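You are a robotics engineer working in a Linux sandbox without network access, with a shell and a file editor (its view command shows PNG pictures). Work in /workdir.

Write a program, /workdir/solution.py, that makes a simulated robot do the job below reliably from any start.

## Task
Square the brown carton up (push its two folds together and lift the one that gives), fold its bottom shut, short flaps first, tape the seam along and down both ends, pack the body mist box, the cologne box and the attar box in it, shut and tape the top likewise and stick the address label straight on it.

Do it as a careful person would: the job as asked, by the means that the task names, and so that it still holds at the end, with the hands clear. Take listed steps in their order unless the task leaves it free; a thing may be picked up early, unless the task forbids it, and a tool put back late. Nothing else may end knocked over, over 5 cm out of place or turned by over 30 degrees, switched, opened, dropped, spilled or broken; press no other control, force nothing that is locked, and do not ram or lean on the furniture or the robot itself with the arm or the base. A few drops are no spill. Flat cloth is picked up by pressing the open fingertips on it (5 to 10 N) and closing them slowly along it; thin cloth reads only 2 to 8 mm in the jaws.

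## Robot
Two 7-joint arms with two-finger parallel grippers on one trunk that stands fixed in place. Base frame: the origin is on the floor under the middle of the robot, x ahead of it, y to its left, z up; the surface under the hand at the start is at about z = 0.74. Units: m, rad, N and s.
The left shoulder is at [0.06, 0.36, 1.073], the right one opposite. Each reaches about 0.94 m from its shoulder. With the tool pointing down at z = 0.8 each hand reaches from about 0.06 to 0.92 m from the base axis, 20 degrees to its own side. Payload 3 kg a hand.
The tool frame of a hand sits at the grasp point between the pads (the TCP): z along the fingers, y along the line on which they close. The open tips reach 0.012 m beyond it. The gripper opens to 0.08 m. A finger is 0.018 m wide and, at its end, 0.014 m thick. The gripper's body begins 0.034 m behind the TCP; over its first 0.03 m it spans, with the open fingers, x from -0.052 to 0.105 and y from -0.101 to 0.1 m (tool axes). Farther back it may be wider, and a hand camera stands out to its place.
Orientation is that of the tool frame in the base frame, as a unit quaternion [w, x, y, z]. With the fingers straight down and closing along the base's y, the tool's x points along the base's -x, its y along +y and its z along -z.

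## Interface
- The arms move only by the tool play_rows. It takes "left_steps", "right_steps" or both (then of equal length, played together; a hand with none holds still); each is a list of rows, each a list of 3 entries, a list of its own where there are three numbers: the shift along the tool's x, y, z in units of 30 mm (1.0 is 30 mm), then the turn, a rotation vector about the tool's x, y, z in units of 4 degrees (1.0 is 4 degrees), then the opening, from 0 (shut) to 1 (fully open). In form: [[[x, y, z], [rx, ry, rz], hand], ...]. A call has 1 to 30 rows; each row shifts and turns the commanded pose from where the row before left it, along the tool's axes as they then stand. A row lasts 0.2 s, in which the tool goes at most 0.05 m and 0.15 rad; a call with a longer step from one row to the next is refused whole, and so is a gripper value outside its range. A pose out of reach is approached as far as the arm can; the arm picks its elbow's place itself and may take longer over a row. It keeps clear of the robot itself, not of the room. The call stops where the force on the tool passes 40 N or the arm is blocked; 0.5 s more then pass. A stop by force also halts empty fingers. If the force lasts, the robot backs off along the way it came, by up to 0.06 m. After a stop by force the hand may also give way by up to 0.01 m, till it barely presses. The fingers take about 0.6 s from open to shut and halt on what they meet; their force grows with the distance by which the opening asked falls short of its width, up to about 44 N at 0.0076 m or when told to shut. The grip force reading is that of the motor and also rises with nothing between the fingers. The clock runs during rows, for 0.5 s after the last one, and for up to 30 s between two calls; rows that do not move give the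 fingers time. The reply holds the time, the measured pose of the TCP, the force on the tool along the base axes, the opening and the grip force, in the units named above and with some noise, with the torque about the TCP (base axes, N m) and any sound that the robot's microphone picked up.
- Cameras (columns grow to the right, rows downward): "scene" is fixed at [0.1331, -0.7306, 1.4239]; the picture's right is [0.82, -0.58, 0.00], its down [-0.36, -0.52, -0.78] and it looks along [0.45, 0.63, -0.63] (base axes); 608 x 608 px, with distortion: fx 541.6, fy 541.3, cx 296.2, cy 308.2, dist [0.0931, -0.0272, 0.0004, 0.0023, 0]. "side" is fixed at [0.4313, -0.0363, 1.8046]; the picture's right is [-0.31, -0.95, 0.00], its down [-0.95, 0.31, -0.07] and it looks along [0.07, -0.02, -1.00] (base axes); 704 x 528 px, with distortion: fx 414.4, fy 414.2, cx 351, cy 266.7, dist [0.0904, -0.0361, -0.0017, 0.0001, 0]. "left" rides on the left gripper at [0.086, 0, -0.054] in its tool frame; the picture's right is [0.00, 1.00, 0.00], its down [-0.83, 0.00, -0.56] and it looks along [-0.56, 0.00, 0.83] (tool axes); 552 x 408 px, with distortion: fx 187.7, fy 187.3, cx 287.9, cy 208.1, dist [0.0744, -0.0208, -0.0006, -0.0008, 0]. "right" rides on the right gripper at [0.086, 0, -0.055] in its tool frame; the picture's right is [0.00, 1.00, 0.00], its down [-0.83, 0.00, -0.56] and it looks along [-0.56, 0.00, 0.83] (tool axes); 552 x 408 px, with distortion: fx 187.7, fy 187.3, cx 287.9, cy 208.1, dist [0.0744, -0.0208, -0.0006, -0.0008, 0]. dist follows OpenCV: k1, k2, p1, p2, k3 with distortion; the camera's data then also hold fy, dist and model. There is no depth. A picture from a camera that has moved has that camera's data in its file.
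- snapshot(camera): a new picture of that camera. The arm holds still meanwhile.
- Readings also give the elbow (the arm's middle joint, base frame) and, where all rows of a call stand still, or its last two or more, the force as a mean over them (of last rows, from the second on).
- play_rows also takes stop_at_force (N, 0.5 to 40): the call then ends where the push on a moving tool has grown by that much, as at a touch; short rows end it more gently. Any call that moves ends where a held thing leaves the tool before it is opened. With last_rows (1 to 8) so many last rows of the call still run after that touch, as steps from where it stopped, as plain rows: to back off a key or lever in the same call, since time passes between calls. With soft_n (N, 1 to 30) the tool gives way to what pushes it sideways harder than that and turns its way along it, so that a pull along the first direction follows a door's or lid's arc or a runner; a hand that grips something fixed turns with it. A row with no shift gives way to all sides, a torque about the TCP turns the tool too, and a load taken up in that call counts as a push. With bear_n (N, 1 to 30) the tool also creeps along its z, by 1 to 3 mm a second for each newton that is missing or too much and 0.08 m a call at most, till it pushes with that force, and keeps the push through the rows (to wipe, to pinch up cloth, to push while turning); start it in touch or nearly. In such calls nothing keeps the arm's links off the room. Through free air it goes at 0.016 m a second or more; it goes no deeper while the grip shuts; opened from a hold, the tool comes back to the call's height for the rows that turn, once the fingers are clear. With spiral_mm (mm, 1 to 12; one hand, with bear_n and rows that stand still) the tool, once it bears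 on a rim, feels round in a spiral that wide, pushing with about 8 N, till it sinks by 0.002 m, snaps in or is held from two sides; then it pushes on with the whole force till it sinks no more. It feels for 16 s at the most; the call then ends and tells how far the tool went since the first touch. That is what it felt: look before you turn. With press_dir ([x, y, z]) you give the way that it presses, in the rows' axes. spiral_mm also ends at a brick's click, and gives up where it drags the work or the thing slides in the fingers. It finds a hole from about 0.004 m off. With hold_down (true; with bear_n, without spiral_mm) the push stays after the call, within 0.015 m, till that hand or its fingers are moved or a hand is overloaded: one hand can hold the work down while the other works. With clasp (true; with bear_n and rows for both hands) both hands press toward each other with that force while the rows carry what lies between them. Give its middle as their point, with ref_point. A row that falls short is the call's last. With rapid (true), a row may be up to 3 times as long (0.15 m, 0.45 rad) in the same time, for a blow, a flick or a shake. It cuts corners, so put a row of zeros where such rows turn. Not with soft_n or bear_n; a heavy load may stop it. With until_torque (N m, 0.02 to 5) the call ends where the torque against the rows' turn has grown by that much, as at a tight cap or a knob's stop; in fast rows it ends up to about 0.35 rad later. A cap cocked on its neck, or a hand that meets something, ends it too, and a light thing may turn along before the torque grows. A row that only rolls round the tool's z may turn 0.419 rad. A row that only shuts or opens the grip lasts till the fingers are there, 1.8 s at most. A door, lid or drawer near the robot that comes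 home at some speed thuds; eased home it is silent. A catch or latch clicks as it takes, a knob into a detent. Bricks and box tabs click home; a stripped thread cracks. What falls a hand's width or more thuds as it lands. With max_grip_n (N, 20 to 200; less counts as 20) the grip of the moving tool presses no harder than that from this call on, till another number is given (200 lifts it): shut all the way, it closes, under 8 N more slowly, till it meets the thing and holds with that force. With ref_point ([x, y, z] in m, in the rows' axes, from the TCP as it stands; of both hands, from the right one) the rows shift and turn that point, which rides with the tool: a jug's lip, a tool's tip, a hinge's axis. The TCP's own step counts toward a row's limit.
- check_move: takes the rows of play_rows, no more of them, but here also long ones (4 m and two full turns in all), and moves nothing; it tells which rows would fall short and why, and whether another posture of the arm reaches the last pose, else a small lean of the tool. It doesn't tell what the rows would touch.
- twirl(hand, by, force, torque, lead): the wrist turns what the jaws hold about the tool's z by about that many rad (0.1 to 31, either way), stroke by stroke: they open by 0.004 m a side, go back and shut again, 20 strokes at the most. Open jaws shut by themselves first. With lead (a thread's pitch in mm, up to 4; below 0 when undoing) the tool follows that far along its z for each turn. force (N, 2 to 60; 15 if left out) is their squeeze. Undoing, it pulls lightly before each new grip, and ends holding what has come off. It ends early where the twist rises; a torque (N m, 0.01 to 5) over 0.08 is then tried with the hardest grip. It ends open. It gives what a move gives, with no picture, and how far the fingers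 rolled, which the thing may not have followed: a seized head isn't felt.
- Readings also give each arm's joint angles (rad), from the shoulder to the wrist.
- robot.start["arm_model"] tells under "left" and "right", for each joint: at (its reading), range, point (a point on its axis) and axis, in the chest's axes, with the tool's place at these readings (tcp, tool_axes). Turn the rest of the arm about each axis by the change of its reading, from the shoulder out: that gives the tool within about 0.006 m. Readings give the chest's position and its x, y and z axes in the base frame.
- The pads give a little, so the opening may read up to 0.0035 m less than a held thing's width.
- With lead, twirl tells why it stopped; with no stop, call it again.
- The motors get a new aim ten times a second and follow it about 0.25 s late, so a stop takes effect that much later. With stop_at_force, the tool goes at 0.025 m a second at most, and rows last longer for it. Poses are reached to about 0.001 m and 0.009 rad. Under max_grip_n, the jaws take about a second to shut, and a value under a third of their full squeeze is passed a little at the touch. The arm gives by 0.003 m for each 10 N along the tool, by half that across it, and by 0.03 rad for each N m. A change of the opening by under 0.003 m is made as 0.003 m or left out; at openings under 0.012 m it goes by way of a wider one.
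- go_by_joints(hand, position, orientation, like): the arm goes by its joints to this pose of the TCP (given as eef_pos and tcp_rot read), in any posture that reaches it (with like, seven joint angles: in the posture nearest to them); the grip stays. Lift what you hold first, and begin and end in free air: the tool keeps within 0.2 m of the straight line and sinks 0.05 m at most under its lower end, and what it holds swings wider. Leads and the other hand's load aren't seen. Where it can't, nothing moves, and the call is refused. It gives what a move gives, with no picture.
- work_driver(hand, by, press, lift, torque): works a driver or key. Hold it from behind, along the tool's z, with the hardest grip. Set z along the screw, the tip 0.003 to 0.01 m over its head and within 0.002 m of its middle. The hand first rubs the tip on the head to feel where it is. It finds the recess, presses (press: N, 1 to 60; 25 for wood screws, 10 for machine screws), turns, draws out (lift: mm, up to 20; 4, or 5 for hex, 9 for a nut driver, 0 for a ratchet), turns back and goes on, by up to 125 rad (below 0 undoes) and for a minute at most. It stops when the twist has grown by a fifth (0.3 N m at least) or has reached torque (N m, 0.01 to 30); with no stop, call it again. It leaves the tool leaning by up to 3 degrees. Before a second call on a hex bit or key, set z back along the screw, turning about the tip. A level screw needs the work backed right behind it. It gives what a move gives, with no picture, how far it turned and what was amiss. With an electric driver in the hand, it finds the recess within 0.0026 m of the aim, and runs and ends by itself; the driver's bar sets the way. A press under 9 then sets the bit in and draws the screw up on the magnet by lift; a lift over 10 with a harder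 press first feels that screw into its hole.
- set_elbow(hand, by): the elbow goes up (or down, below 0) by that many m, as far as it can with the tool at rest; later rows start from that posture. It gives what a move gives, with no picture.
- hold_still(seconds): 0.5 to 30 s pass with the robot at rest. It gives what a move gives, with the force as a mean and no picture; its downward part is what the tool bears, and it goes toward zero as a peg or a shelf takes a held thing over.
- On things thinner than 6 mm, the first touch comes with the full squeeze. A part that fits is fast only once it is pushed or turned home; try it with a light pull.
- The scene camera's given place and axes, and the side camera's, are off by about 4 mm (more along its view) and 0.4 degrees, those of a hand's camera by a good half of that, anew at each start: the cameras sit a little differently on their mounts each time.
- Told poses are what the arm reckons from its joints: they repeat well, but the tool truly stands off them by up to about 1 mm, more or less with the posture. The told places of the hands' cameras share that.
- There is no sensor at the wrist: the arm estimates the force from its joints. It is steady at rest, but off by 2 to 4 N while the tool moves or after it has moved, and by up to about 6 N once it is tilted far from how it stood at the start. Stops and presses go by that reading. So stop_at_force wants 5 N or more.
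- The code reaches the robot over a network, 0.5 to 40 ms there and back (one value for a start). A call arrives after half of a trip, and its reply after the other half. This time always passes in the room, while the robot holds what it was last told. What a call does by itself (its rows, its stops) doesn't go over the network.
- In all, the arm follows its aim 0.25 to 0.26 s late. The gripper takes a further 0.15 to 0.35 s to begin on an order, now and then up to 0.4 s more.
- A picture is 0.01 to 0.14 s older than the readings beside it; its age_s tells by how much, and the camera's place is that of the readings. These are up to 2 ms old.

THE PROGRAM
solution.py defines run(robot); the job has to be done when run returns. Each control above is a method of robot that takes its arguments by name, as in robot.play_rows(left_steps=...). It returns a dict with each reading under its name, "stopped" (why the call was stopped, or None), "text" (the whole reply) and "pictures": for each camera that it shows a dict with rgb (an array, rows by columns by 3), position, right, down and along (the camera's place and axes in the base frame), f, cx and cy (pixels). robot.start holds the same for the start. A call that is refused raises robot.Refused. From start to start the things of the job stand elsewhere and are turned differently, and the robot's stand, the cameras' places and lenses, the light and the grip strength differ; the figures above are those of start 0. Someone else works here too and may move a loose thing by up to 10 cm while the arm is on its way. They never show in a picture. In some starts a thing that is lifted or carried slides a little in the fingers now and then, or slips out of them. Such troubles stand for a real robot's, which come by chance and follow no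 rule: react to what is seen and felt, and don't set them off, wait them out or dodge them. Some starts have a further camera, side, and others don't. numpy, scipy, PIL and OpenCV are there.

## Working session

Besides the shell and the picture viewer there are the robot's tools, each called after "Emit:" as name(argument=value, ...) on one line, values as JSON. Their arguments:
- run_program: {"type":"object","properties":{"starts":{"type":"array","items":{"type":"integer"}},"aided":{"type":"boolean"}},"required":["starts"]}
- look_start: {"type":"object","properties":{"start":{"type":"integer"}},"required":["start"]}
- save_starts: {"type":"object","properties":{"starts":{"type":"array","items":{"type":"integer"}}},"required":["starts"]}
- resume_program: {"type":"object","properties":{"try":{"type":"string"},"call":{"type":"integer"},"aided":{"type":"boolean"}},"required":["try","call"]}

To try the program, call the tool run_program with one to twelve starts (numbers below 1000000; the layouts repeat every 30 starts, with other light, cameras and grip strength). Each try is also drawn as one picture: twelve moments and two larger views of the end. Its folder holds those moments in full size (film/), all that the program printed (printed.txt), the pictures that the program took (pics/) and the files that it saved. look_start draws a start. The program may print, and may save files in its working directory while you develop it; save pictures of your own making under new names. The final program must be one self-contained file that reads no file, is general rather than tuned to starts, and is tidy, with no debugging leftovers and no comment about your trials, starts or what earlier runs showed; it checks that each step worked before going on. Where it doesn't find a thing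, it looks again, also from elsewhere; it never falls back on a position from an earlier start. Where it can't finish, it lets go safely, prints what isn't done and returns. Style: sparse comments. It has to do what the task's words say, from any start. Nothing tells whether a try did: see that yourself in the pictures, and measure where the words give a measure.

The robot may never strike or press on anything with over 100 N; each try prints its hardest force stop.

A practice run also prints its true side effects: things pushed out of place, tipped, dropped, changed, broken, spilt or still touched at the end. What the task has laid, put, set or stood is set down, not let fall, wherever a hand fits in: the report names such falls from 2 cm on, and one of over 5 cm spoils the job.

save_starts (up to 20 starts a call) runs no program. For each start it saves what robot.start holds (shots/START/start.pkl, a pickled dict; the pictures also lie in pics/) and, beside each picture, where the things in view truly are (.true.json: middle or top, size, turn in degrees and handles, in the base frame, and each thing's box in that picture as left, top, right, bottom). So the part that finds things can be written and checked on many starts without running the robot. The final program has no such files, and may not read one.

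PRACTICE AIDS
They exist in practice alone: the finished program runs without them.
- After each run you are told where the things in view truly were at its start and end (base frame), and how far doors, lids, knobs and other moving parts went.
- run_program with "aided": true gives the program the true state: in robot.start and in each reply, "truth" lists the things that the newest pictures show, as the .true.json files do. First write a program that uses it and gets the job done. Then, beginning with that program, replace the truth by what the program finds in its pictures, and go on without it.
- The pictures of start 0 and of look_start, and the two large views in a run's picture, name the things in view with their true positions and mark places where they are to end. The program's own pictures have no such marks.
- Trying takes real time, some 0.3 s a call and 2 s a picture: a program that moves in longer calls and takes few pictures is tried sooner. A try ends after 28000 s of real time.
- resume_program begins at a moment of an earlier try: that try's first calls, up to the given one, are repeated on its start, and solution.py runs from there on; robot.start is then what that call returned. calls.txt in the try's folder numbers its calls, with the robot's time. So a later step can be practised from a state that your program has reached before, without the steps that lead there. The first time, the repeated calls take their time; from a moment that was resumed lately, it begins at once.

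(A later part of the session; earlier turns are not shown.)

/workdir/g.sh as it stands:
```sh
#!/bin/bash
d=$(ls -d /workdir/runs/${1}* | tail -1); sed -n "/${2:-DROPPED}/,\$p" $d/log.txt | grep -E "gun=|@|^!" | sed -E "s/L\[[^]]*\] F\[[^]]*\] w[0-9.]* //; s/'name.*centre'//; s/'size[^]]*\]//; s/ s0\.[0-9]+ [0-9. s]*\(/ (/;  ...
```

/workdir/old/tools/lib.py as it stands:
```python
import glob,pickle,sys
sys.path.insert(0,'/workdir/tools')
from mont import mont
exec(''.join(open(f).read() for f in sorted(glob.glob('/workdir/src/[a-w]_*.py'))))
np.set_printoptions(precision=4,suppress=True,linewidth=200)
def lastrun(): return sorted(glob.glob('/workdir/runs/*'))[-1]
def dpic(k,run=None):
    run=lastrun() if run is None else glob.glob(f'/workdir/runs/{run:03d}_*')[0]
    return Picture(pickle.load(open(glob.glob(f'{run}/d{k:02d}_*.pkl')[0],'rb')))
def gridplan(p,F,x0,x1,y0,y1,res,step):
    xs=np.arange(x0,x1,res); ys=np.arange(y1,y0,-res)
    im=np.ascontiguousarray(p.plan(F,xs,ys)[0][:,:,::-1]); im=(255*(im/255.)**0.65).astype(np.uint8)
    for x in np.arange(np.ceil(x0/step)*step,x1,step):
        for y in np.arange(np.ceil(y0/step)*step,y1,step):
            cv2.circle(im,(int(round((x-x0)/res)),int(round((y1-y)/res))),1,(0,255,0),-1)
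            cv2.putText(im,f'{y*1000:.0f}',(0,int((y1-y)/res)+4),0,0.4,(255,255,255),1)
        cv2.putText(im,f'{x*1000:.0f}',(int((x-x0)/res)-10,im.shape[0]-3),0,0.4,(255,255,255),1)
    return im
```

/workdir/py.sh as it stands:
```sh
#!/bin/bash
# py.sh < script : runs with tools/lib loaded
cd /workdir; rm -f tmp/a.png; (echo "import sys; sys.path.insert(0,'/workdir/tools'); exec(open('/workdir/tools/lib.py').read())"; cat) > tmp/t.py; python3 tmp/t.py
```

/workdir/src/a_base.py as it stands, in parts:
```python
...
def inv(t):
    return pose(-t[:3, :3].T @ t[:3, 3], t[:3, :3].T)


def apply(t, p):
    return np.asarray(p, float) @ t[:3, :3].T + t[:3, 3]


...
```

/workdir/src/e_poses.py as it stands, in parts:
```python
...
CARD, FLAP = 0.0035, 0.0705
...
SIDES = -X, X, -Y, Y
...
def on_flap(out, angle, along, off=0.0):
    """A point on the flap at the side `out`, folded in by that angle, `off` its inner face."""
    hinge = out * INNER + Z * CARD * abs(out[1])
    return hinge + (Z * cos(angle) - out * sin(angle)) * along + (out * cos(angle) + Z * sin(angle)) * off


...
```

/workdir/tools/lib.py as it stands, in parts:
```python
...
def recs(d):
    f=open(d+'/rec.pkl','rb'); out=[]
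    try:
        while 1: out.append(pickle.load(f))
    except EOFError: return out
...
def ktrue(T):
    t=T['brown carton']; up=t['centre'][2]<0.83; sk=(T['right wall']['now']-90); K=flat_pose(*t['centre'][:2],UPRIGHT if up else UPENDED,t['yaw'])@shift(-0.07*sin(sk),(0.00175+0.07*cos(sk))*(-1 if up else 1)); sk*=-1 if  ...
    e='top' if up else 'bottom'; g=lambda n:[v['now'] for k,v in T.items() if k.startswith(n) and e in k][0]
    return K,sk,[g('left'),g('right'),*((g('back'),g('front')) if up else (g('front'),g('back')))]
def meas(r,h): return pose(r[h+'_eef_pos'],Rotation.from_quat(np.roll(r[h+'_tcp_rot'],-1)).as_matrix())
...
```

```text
start 70: the program ran to its end; ended at 941 s after 506 calls; force stops 0; side effects: body mist box was let fall 2 cm into its place; cologne box was let fall 2 cm into its place; picture: runs/063_start70/film.png
truly, at the start (base frame, m): body mist box middle [0.408, -0.001, 0.758], turned -92.0 degrees; brown carton inside top [0.365, -0.17, 0.813], turned -75.0 degrees; cologne box middle [0.586, 0.098, 0.758], turned 40.0 degrees; attar box middle [0.429, 0.108, 0.758], turned -41.0 degrees; address label middle [0.638, -0.062, 0.815], turned -102.0 degrees; brown carton back top flap middle [0.528, -0.27, 0.751], turned to 0.0 degrees (shut 90.0, open 0.0); brown carton back wall middle [0.445, -0.293, 0.751], turned to 178.0 degrees (shut 90.0, open 0.0); brown carton right wall middle [0.453, -0.322, 0.744], turned to 2.0 degrees (shut 90.0, open 0.0); brown carton front top flap middle [0.492, -0.135, 0.742], turned to 0.0 degrees (shut 90.0, open 0.0); label feeder middle [0.681, -0.07, 0.777], turned -102.0 degrees; brown carton left top flap middle [0.48, -0.107, 0.748], turned to 0.0 degrees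 (shut 90.0, open 0.0); brown carton back bottom flap middle [0.362, -0.315, 0.751], turned to 0.0 degrees (shut 90.0, open 0.0); brown carton right bottom flap middle [0.373, -0.344, 0.744], turned to -0.0 degrees (shut 90.0, open 0.0); brown carton left wall middle [0.4, -0.129, 0.748], turned to 2.0 degrees (shut 90.0, open 0.0); brown carton front bottom flap middle [0.325, -0.18, 0.742], turned to 0.0 degrees (shut 90.0, open 0.0); carton leaflet middle [0.88, -0.363, 0.873], turned -95.0 degrees
truly, at the end (base frame, m): brown carton middle [0.482, 0.031, 0.792], turned -168.0 degrees; body mist box middle [0.414, 0.1, 0.765], turned -169.0 degrees; brown carton inside top [0.467, 0.102, 0.748], turned -168.0 degrees; cologne box middle [0.524, 0.113, 0.765], turned 18.0 degrees; attar box middle [0.464, 0.113, 0.761], turned 11.0 degrees; address label middle [0.474, 0.072, 0.845], turned -78.0 degrees; brown carton back top flap middle [0.459, 0.137, 0.843], turned to 90.3 degrees (shut 90.0, open 0.0); brown carton left top flap middle [0.532, 0.115, 0.839], turned to 89.9 degrees (shut 90.0, open 0.0); brown carton back wall middle [0.452, 0.172, 0.792], turned to 90.1 degrees (shut 90.0, open 0.0); brown carton right top flap middle [0.402, 0.088, 0.839], turned to 89.9 degrees (shut 90.0, open 0.0); brown carton front top flap middle [0.474, 0.066, 0.843], turned to 90.3 degrees (shut 90.0, open 0.0); brown carton left wall middle [0.567, 0.123, 0.792], turned to 89.9 degrees (shut 90.0, open 0.0); brown carton back bottom flap middle [0.459, 0.137, 0.742], turned to 90.0 degrees (shut 90.0, open 0.0); brown carton right wall middle [0.367, 0.081, 0.792], turned to 89.9 degrees (shut 90.0, open 0.0); red tape gun middle [0.536, -0.57, 0.769], turned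 -10.0 degrees; brown carton left bottom flap middle [0.532, 0.115, 0.745], turned to 89.7 degrees (shut 90.0, open 0.0)
truly, parts that move: brown carton back top flap turns from 90 (shut) to 0 (open) degrees: 0 at the start, -80 to 90.3 on the way, 90.3 at the end; brown carton back wall turns from 90 (shut) to 0 (open) degrees: 178 at the start, 45 to 178 on the way, 90.1 at the end; brown carton right wall turns from 90 (shut) to 0 (open) degrees: 2 at the start, 2 to 135 on the way, 89.9 at the end; brown carton front top flap turns from 90 (shut) to 0 (open) degrees: 0 at the start, -78 to 90.4 on the way, 90.3 at the end; brown carton left top flap turns from 90 (shut) to 0 (open) degrees: 0 at the start, -99 to 140.7 on the way, 89.9 at the end; brown carton back bottom flap turns from 90 (shut) to 0 (open) degrees: 0 at the start, -1.3 to 90.4 on the way, 90 at the end; brown carton right bottom flap turns from 90 (shut) to 0 (open) degrees: -0 at the start, -0 to 156.2 on the way, 89.8 at the end; brown carton left wall turns from 90 (shut) to 0 (open) degrees: 2 at the start, 2 to 135 on the way, 89.9 at the end

start 71: the program ran to its end; ended at 791 s after 404 calls; force stops 1, the hardest at 44 N; side effects: none; picture: runs/063_start71/film.png
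truly, at the start (base frame, m): brown carton middle [0.421, -0.121, 0.742], turned -95.0 degrees; body mist box middle [0.349, 0.096, 0.758], turned 69.0 degrees; brown carton inside top [0.377, -0.117, 0.813], turned -95.0 degrees; cologne box middle [0.524, 0.059, 0.758], turned 87.0 degrees; attar box middle [0.379, 0.224, 0.758], turned 108.0 degrees; address label middle [0.638, 0.04, 0.815], turned -90.0 degrees; brown carton back top flap middle [0.494, -0.268, 0.751], turned to 0.0 degrees (shut 90.0, open 0.0); brown carton front top flap middle [0.507, -0.129, 0.742], turned to 0.0 degrees (shut 90.0, open 0.0); carton leaflet middle [0.889, -0.28, 0.873], turned -90.0 degrees; label feeder middle [0.681, 0.04, 0.777], turned -90.0 degrees; brown carton left top flap middle [0.506, -0.099, 0.748], turned to 0.0 degrees (shut 90.0, open 0.0); brown carton back wall middle [0.408, -0.26, 0.751], turned to 178.0 degrees (shut 90.0, open 0.0); red tape gun middle [0.504, -0.506, 0.769], turned 10.0 degrees; brown carton left wall middle [0.424, -0.091, 0.748], turned to 2.0 degrees (shut 90.0, open 0.0); brown carton back bottom flap middle [0.322, -0.252, 0.751], turned to 0.0 degrees (shut 90.0, open 0.0); brown carton front bottom flap middle [0.335, -0.113, 0.742], turned to 0.0 degrees (shut 90.0, open 0.0)
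truly, at the end (base frame, m): brown carton middle [0.538, 0.066, 0.792], turned -142.0 degrees; body mist box middle [0.891, 0.386, 0.758], turned 0.0 degrees; brown carton inside top [0.494, 0.123, 0.748], turned -142.0 degrees; cologne box middle [0.73, 0.398, 0.758], turned -180.0 degrees; attar box middle [0.79, 0.281, 0.758], turned 90.0 degrees; address label middle [0.638, 0.04, 0.815], turned -90.0 degrees; perfume box middle [1.02, 0.654, 0.795], turned -88.0 degrees; brown carton left top flap middle [0.599, 0.203, 0.862], turned to -50.8 degrees (shut 90.0, open 0.0); red tape gun middle [0.504, -0.506, 0.769], turned 10.0 degrees; perfume box middle [1.02, 0.732, 0.802], turned -92.0 degrees; brown carton left wall middle [0.577, 0.187, 0.792], turned to 91.8 degrees (shut 90.0, open 0.0); brown carton front top flap middle [0.552, 0.048, 0.87], turned to -40.0 degrees (shut 90.0, open 0.0)
truly, parts that move: brown carton back top flap turns from 90 (shut) to 0 (open) degrees: 0 at the start, -79.3 to 10.4 on the way, -40.7 at the end; brown carton front top flap turns from 90 (shut) to 0 (open) degrees: 0 at the start, -78.2 to 3.4 on the way, -40 at the end; brown carton left top flap turns from 90 (shut) to 0 (open) degrees: 0 at the start, -96.5 to 0 on the way, -50.8 at the end; brown carton back wall turns from 90 (shut) to 0 (open) degrees: 178 at the start, 45 to 178 on the way, 88.2 at the end; brown carton left wall turns from 90 (shut) to 0 (open) degrees: 2 at the start, 2 to 135 on the way, 91.8 at the end; brown carton back bottom flap turns from 90 (shut) to 0 (open) degrees: 0 at the start, -0.1 to 90.4 on the way, 90.2 at the end; brown carton front bottom flap turns from 90 (shut) to 0 (open) degrees: 0 at the start, -0.1 to 90.4 on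 the way, 90.2 at the end; brown carton right wall turns from 90 (shut) to 0 (open) degrees: 2 at the start, 2 to 135 on the way, 91.8 at the end
Stopped at 6 packing the body mist box Failed('a pose was out of reach')

start 72: the program ran to its end; ended at 945 s after 512 calls; force stops 0; side effects: body mist box was let fall 2 cm into its place; attar box was let fall 2 cm into its place; picture: runs/063_start72/film.png
truly, at the start (base frame, m): brown carton middle [0.358, -0.123, 0.742], turned -92.0 degrees; body mist box middle [0.31, 0.092, 0.758], turned -124.0 degrees; brown carton inside top [0.313, -0.121, 0.813], turned -92.0 degrees; cologne box middle [0.472, 0.124, 0.758], turned -6.0 degrees; attar box middle [0.6, 0.212, 0.758], turned 97.0 degrees; address label middle [0.556, -0.081, 0.815], turned -84.0 degrees; brown carton back top flap middle [0.438, -0.266, 0.751], turned to 0.0 degrees (shut 90.0, open 0.0); label feeder middle [0.599, -0.077, 0.777], turned -84.0 degrees; brown carton right top flap middle [0.433, -0.296, 0.744], turned to -0.0 degrees (shut 90.0, open 0.0); brown carton front top flap middle [0.444, -0.126, 0.742], turned to 0.0 degrees (shut 90.0, open 0.0); brown carton left top flap middle [0.441, -0.096, 0.748], turned to 0.0 degrees (shut 90.0, open 0.0); brown carton back wall middle [0.352, -0.262, 0.751], turned to 178.0 degrees (shut 90.0, open 0.0); brown carton right wall middle [0.351, -0.293, 0.744], turned to 2.0 degrees (shut 90.0, open 0.0); brown carton left wall middle [0.359, -0.093, 0.748], turned to 2.0 degrees (shut 90.0, open 0.0); carton leaflet middle [0.803, -0.256, 0.873], turned -89.0 degrees; brown carton back bottom flap middle [0.266, -0.259, 0.751], turned to 0.0 degrees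 (shut 90.0, open 0.0)
truly, at the end (base frame, m): brown carton middle [0.482, 0.003, 0.792], turned -168.0 degrees; body mist box middle [0.414, 0.069, 0.765], turned -171.0 degrees; brown carton inside top [0.467, 0.074, 0.748], turned -168.0 degrees; cologne box middle [0.523, 0.089, 0.765], turned 17.0 degrees; attar box middle [0.466, 0.085, 0.761], turned -168.0 degrees; address label middle [0.476, 0.043, 0.845], turned -80.0 degrees; brown carton back top flap middle [0.46, 0.109, 0.843], turned to 90.3 degrees (shut 90.0, open 0.0); brown carton left top flap middle [0.532, 0.088, 0.839], turned to 90.0 degrees (shut 90.0, open 0.0); brown carton back wall middle [0.453, 0.144, 0.792], turned to 90.0 degrees (shut 90.0, open 0.0); red tape gun middle [0.493, -0.501, 0.769], turned -6.0 degrees; brown carton right top flap middle [0.403, 0.06, 0.839], turned to 90.0 degrees (shut 90.0, open 0.0); brown carton front top flap middle [0.475, 0.038, 0.843], turned to 90.3 degrees (shut 90.0, open 0.0); brown carton left wall middle [0.567, 0.095, 0.792], turned to 90.0 degrees (shut 90.0, open 0.0); brown carton back bottom flap middle [0.46, 0.109, 0.742], turned to 90.0 degrees (shut 90.0, open 0.0); carton leaflet middle [0.803, -0.256, 0.873], turned -89.0 degrees; label feeder middle [0.599, -0.077, 0.777], turned -84.0 degrees
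truly, parts that move: brown carton back top flap turns from 90 (shut) to 0 (open) degrees: 0 at the start, -77.7 to 90.3 on the way, 90.3 at the end; brown carton right top flap turns from 90 (shut) to 0 (open) degrees: -0 at the start, -98.7 to 140.7 on the way, 90 at the end; brown carton front top flap turns from 90 (shut) to 0 (open) degrees: 0 at the start, -79.5 to 90.3 on the way, 90.3 at the end; brown carton left top flap turns from 90 (shut) to 0 (open) degrees: 0 at the start, -96.5 to 137.6 on the way, 90 at the end; brown carton back wall turns from 90 (shut) to 0 (open) degrees: 178 at the start, 45 to 178 on the way, 90 at the end; brown carton right wall turns from 90 (shut) to 0 (open) degrees: 2 at the start, 2 to 135 on the way, 90 at the end; brown carton left wall turns from 90 (shut) to 0 (open) degrees: 2 at the start, 2 to 135 on the way, 90 at the end; brown carton back bottom flap turns from 90 (shut) to 0 (open) degrees: 0 at the start, 0 to 90.4 on the way, 90 at the end

start 73: the program ran to its end; ended at 990 s after 530 calls; force stops 0; side effects: body mist box was let fall 2 cm into its place; cologne box was let fall 2 cm into its place; picture: runs/063_start73/film.png
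truly, at the start (base frame, m): brown carton middle [0.447, -0.113, 0.742], turned -93.0 degrees; body mist box middle [0.374, 0.104, 0.758], turned 26.0 degrees; brown carton inside top [0.402, -0.11, 0.813], turned -93.0 degrees; cologne box middle [0.481, 0.102, 0.758], turned 171.0 degrees; attar box middle [0.411, 0.231, 0.758], turned 61.0 degrees; address label middle [0.619, -0.047, 0.815], turned -107.0 degrees; brown carton back top flap middle [0.525, -0.257, 0.751], turned to 0.0 degrees (shut 90.0, open 0.0); brown carton right top flap middle [0.52, -0.287, 0.744], turned to -0.0 degrees (shut 90.0, open 0.0); brown carton back wall middle [0.439, -0.253, 0.751], turned to 178.0 degrees (shut 90.0, open 0.0); brown carton front top flap middle [0.533, -0.118, 0.742], turned to 0.0 degrees (shut 90.0, open 0.0); brown carton right wall middle [0.438, -0.283, 0.744], turned to 2.0 degrees (shut 90.0, open 0.0); brown carton left top flap middle [0.531, -0.087, 0.748], turned to 0.0 degrees (shut 90.0, open 0.0); label feeder middle [0.66, -0.06, 0.777], turned -107.0 degrees; brown carton left wall middle [0.448, -0.083, 0.748], turned to 2.0 degrees (shut 90.0, open 0.0); brown carton back bottom flap middle [0.353, -0.248, 0.751], turned to 0.0 degrees (shut 90.0, open 0.0); brown carton right bottom flap middle [0.355, -0.278, 0.744], turned to -0.0 degrees (shut 90.0, open 0.0)
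truly, at the end (base frame, m): brown carton middle [0.51, 0.031, 0.792], turned -176.0 degrees; body mist box middle [0.449, 0.107, 0.765], turned -178.0 degrees; brown carton inside top [0.505, 0.103, 0.748], turned -176.0 degrees; cologne box middle [0.561, 0.107, 0.765], turned -172.0 degrees; attar box middle [0.502, 0.11, 0.761], turned -178.0 degrees; address label middle [0.509, 0.07, 0.845], turned -88.0 degrees; brown carton back top flap middle [0.503, 0.139, 0.843], turned to 90.3 degrees (shut 90.0, open 0.0); brown carton back wall middle [0.5, 0.174, 0.792], turned to 90.0 degrees (shut 90.0, open 0.0); brown carton right top flap middle [0.439, 0.098, 0.839], turned to 90.0 degrees (shut 90.0, open 0.0); brown carton left top flap middle [0.571, 0.107, 0.839], turned to 90.0 degrees (shut 90.0, open 0.0); brown carton front top flap middle [0.508, 0.067, 0.843], turned to 90.3 degrees (shut 90.0, open 0.0); brown carton right wall middle [0.404, 0.096, 0.792], turned to 90.0 degrees (shut 90.0, open 0.0); brown carton left wall middle [0.607, 0.11, 0.792], turned to 90.0 degrees (shut 90.0, open 0.0); red tape gun middle [0.586, -0.517, 0.769], turned -3.0 degrees; brown carton back bottom flap middle [0.503, 0.139, 0.742], turned to 90.0 degrees (shut 90.0, open 0.0); brown carton left bottom flap middle [0.571, 0.107, 0.745], turned to 89.7 degrees (shut 90.0, open 0.0)
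truly, parts that move: brown carton back top flap turns from 90 (shut) to 0 (open) degrees: 0 at the start, -78.3 to 90.3 on the way, 90.3 at the end; brown carton right top flap turns from 90 (shut) to 0 (open) degrees: -0 at the start, -98.6 to 140.2 on the way, 90 at the end; brown carton back wall turns from 90 (shut) to 0 (open) degrees: 178 at the start, 45 to 178 on the way, 90 at the end; brown carton front top flap turns from 90 (shut) to 0 (open) degrees: 0 at the start, -79.9 to 90.4 on the way, 90.3 at the end; brown carton right wall turns from 90 (shut) to 0 (open) degrees: 2 at the start, 2 to 135 on the way, 90 at the end; brown carton left top flap turns from 90 (shut) to 0 (open) degrees: 0 at the start, -98.1 to 140.7 on the way, 90 at the end; brown carton left wall turns from 90 (shut) to 0 (open) degrees: 2 at the start, 2 to 135 on the way, 90 at the end; brown carton back bottom flap turns from 90 (shut) to 0 (open) degrees: 0 at the start, -1.4 to 90.4 on the way, 90 at the end

start 74: the program ran to its end; ended at 882 s after 468 calls; force stops 1, the hardest at 40 N; side effects: wk gun is still touched; body mist box was let fall 2 cm into its place; cologne box was let fall 2 cm into its place; picture: runs/063_start74/film.png
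truly, at the start (base frame, m): brown carton middle [0.479, -0.077, 0.742], turned -96.0 degrees; body mist box middle [0.333, 0.146, 0.758], turned 177.0 degrees; brown carton inside top [0.434, -0.072, 0.813], turned -96.0 degrees; cologne box middle [0.485, 0.117, 0.758], turned -125.0 degrees; attar box middle [0.475, 0.289, 0.758], turned 69.0 degrees; address label middle [0.616, 0.124, 0.815], turned -64.0 degrees; brown carton back top flap middle [0.549, -0.225, 0.751], turned to 0.0 degrees (shut 90.0, open 0.0); carton leaflet middle [0.809, -0.249, 0.873], turned -79.0 degrees; brown carton right top flap middle [0.542, -0.255, 0.744], turned to -0.0 degrees (shut 90.0, open 0.0); brown carton back wall middle [0.463, -0.216, 0.751], turned to 178.0 degrees (shut 90.0, open 0.0); brown carton front top flap middle [0.564, -0.086, 0.742], turned to 0.0 degrees (shut 90.0, open 0.0); brown carton right wall middle [0.46, -0.246, 0.744], turned to 2.0 degrees (shut 90.0, open 0.0); brown carton left top flap middle [0.564, -0.056, 0.748], turned to 0.0 degrees (shut 90.0, open 0.0); brown carton left wall middle [0.482, -0.047, 0.748], turned to 2.0 degrees (shut 90.0, open 0.0); brown carton back bottom flap middle [0.377, -0.206, 0.751], turned to 0.0 degrees (shut 90.0, open 0.0); brown carton right bottom flap middle [0.378, -0.236, 0.744], turned to -0.0 degrees (shut 90.0, open 0.0)
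truly, at the end (base frame, m): brown carton middle [0.429, 0.18, 0.792], turned -176.0 degrees; body mist box middle [0.369, 0.255, 0.765], turned 3.0 degrees; brown carton inside top [0.424, 0.252, 0.748], turned -176.0 degrees; cologne box middle [0.478, 0.259, 0.765], turned 8.0 degrees; attar box middle [0.421, 0.264, 0.761], turned 3.0 degrees; address label middle [0.616, 0.124, 0.815], turned -64.0 degrees; red tape gun middle [0.504, -0.281, 1.085], turned 45.0 degrees; brown carton back top flap middle [0.422, 0.288, 0.843], turned to 90.3 degrees (shut 90.0, open 0.0); brown carton left top flap middle [0.49, 0.257, 0.839], turned to 90.0 degrees (shut 90.0, open 0.0); brown carton front top flap middle [0.427, 0.216, 0.843], turned to 90.3 degrees (shut 90.0, open 0.0); brown carton right top flap middle [0.358, 0.247, 0.839], turned to 90.0 degrees (shut 90.0, open 0.0); brown carton back wall middle [0.419, 0.324, 0.792], turned to 89.9 degrees (shut 90.0, open 0.0); brown carton left wall middle [0.526, 0.259, 0.792], turned to 90.1 degrees (shut 90.0, open 0.0); brown carton right wall middle [0.323, 0.245, 0.792], turned to 90.1 degrees (shut 90.0, open 0.0); brown carton left bottom flap middle [0.49, 0.257, 0.745], turned to 89.7 degrees (shut 90.0, open 0.0); brown carton back bottom flap middle [0.422, 0.288, 0.742], turned to 90.0 degrees (shut 90.0, open 0.0)
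truly, parts that move: brown carton back top flap turns from 90 (shut) to 0 (open) degrees: 0 at the start, -79.5 to 90.4 on the way, 90.3 at the end; brown carton right top flap turns from 90 (shut) to 0 (open) degrees: -0 at the start, -97.8 to 139.9 on the way, 90 at the end; brown carton back wall turns from 90 (shut) to 0 (open) degrees: 178 at the start, 45 to 178 on the way, 89.9 at the end; brown carton front top flap turns from 90 (shut) to 0 (open) degrees: 0 at the start, -78 to 90.4 on the way, 90.3 at the end; brown carton right wall turns from 90 (shut) to 0 (open) degrees: 2 at the start, 2 to 135 on the way, 90.1 at the end; brown carton left top flap turns from 90 (shut) to 0 (open) degrees: 0 at the start, -97.2 to 140.8 on the way, 90 at the end; brown carton left wall turns from 90 (shut) to 0 (open) degrees: 2 at the start, 2 to 135 on the way, 90.1 at the end; brown carton back bottom flap turns from 90 (shut) to 0 (open) degrees: 0 at the start, -1.4 to 90.4 on the way, 90 at the end
Stopped at 10 shutting and taping the top the tape did not stick

start 75: the program ran to its end; ended at 949 s after 504 calls; force stops 0; side effects: body mist box was let fall 2 cm into its place; attar box was let fall 2 cm into its place; picture: runs/063_start75/film.png
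truly, at the start (base frame, m): brown carton middle [0.408, -0.138, 0.742], turned -108.0 degrees; body mist box middle [0.32, 0.148, 0.758], turned -119.0 degrees; brown carton inside top [0.365, -0.124, 0.813], turned -108.0 degrees; cologne box middle [0.439, 0.115, 0.758], turned 179.0 degrees; attar box middle [0.406, 0.275, 0.758], turned 40.0 degrees; address label middle [0.605, -0.003, 0.815], turned -88.0 degrees; carton leaflet middle [0.879, -0.303, 0.873], turned -93.0 degrees; brown carton left top flap middle [0.495, -0.134, 0.748], turned to 0.0 degrees (shut 90.0, open 0.0); brown carton front top flap middle [0.49, -0.164, 0.742], turned to 0.0 degrees (shut 90.0, open 0.0); label feeder middle [0.648, -0.001, 0.777], turned -88.0 degrees; brown carton back top flap middle [0.448, -0.297, 0.751], turned to 0.0 degrees (shut 90.0, open 0.0); red tape gun middle [0.488, -0.456, 0.769], turned 19.0 degrees; brown carton right top flap middle [0.435, -0.325, 0.744], turned to -0.0 degrees (shut 90.0, open 0.0); brown carton left wall middle [0.417, -0.109, 0.748], turned to 2.0 degrees (shut 90.0, open 0.0); brown carton back wall middle [0.365, -0.271, 0.751], turned to 178.0 degrees (shut 90.0, open 0.0); brown carton left bottom flap middle [0.338, -0.084, 0.748], turned to 0.0 degrees (shut 90.0, open 0.0)
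truly, at the end (base frame, m): brown carton middle [0.466, 0.034, 0.792], turned -160.0 degrees; body mist box middle [0.389, 0.089, 0.765], turned -161.0 degrees; brown carton inside top [0.442, 0.101, 0.748], turned -160.0 degrees; cologne box middle [0.493, 0.121, 0.765], turned -155.0 degrees; attar box middle [0.438, 0.108, 0.761], turned -160.0 degrees; address label middle [0.455, 0.07, 0.845], turned -70.0 degrees; brown carton back top flap middle [0.429, 0.135, 0.843], turned to 90.3 degrees (shut 90.0, open 0.0); brown carton left top flap middle [0.504, 0.124, 0.839], turned to 89.9 degrees (shut 90.0, open 0.0); red tape gun middle [0.5, -0.456, 0.769], turned 17.0 degrees; brown carton back wall middle [0.417, 0.169, 0.792], turned to 90.0 degrees (shut 90.0, open 0.0); brown carton left wall middle [0.537, 0.136, 0.792], turned to 90.0 degrees (shut 90.0, open 0.0); brown carton front top flap middle [0.454, 0.067, 0.843], turned to 90.3 degrees (shut 90.0, open 0.0); brown carton right top flap middle [0.379, 0.078, 0.839], turned to 90.0 degrees (shut 90.0, open 0.0); brown carton back bottom flap middle [0.429, 0.135, 0.742], turned to 90.0 degrees (shut 90.0, open 0.0); brown carton left bottom flap middle [0.504, 0.124, 0.745], turned to 89.7 degrees (shut 90.0, open 0.0); brown carton right wall middle [0.346, 0.066, 0.792], turned to 90.0 degrees (shut 90.0, open 0.0)
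truly, parts that move: brown carton left top flap turns from 90 (shut) to 0 (open) degrees: 0 at the start, -97.4 to 140.8 on the way, 89.9 at the end; brown carton front top flap turns from 90 (shut) to 0 (open) degrees: 0 at the start, -77.9 to 90.3 on the way, 90.3 at the end; brown carton back top flap turns from 90 (shut) to 0 (open) degrees: 0 at the start, -79.9 to 90.3 on the way, 90.3 at the end; brown carton right top flap turns from 90 (shut) to 0 (open) degrees: -0 at the start, -98.6 to 140.2 on the way, 90 at the end; brown carton left wall turns from 90 (shut) to 0 (open) degrees: 2 at the start, 2 to 135 on the way, 90 at the end; brown carton back wall turns from 90 (shut) to 0 (open) degrees: 178 at the start, 45 to 178 on the way, 90 at the end; brown carton left bottom flap turns from 90 (shut) to 0 (open) degrees: 0 at the start, 0 to 152.9 on the way, 89.7 at the end; brown carton right wall turns from 90 (shut) to 0 (open) degrees: 2 at the start, 2 to 135 on the way, 90 at the end

start 76: the program ran to its end; ended at 996 s after 547 calls; force stops 0; side effects: none; picture: runs/063_start76/film.png
truly, at the start (base frame, m): brown carton middle [0.434, -0.141, 0.742], turned -70.0 degrees; body mist box middle [0.413, 0.188, 0.758], turned 35.0 degrees; brown carton inside top [0.392, -0.157, 0.813], turned -70.0 degrees; cologne box middle [0.567, 0.047, 0.758], turned 125.0 degrees; attar box middle [0.617, 0.18, 0.758], turned 25.0 degrees; address label middle [0.648, -0.127, 0.815], turned -113.0 degrees; brown carton right top flap middle [0.57, -0.273, 0.744], turned to -0.0 degrees (shut 90.0, open 0.0); brown carton back top flap middle [0.563, -0.243, 0.751], turned to 0.0 degrees (shut 90.0, open 0.0); brown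 carton right wall middle [0.493, -0.301, 0.744], turned to 2.0 degrees (shut 90.0, open 0.0); brown carton back wall middle [0.482, -0.273, 0.751], turned to 178.0 degrees (shut 90.0, open 0.0); label feeder middle [0.688, -0.143, 0.777], turned -113.0 degrees; brown carton right bottom flap middle [0.415, -0.329, 0.744], turned to -0.0 degrees (shut 90.0, open 0.0); brown carton back bottom flap middle [0.401, -0.302, 0.751], turned to 0.0 degrees (shut 90.0, open 0.0); brown carton front top flap middle [0.515, -0.112, 0.742], turned to 0.0 degrees (shut 90.0, open 0.0); red tape gun middle [0.584, -0.618, 0.769], turned 8.0 degrees; brown carton left top flap middle [0.501, -0.085, 0.748], turned to 0.0 degrees (shut 90.0, open 0.0)
truly, at the end (base frame, m): brown carton middle [0.521, 0.033, 0.792], turned 176.0 degrees; body mist box middle [0.473, 0.117, 0.765], turned 174.0 degrees; brown carton inside top [0.527, 0.104, 0.748], turned 176.0 degrees; cologne box middle [0.583, 0.101, 0.765], turned -179.0 degrees; attar box middle [0.527, 0.117, 0.761], turned -4.0 degrees; address label middle [0.526, 0.073, 0.845], turned -96.0 degrees; brown carton back top flap middle [0.53, 0.14, 0.843], turned to 90.3 degrees (shut 90.0, open 0.0); brown carton right top flap middle [0.461, 0.109, 0.839], turned to 89.9 degrees (shut 90.0, open 0.0); brown carton back wall middle [0.532, 0.176, 0.792], turned to 89.9 degrees (shut 90.0, open 0.0); brown carton left top flap middle [0.593, 0.099, 0.839], turned to 89.9 degrees (shut 90.0, open 0.0); brown carton front top flap middle [0.524, 0.068, 0.843], turned to 90.3 degrees (shut 90.0, open 0.0); brown carton right wall middle [0.425, 0.112, 0.792], turned to 90.1 degrees (shut 90.0, open 0.0); brown carton back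 bottom flap middle [0.53, 0.14, 0.742], turned to 90.0 degrees (shut 90.0, open 0.0); brown carton left wall middle [0.628, 0.097, 0.792], turned to 90.1 degrees (shut 90.0, open 0.0); label feeder middle [0.688, -0.143, 0.777], turned -113.0 degrees; brown carton left bottom flap middle [0.593, 0.099, 0.745], turned to 89.7 degrees (shut 90.0, open 0.0)
truly, parts that move: brown carton right top flap turns from 90 (shut) to 0 (open) degrees: -0 at the start, -99.3 to 140.7 on the way, 89.9 at the end; brown carton back top flap turns from 90 (shut) to 0 (open) degrees: 0 at the start, -78.7 to 90.3 on the way, 90.3 at the end; brown carton right wall turns from 90 (shut) to 0 (open) degrees: 2 at the start, 2 to 135 on the way, 90.1 at the end; brown carton back wall turns from 90 (shut) to 0 (open) degrees: 178 at the start, 45 to 178 on the way, 89.9 at the end; brown carton right bottom flap turns from 90 (shut) to 0 (open) degrees: -0 at the start, -0 to 159.3 on the way, 89.8 at the end; brown carton back bottom flap turns from 90 (shut) to 0 (open) degrees: 0 at the start, -1.3 to 90.4 on the way, 90 at the end; brown carton front top flap turns from 90 (shut) to 0 (open) degrees: 0 at the start, -80.3 to 90.3 on the way, 90.3 at the end; brown carton left top flap turns from 90 (shut) to 0 (open) degrees: 0 at the start, -97.3 to 138.2 on the way, 89.9 at the end
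```

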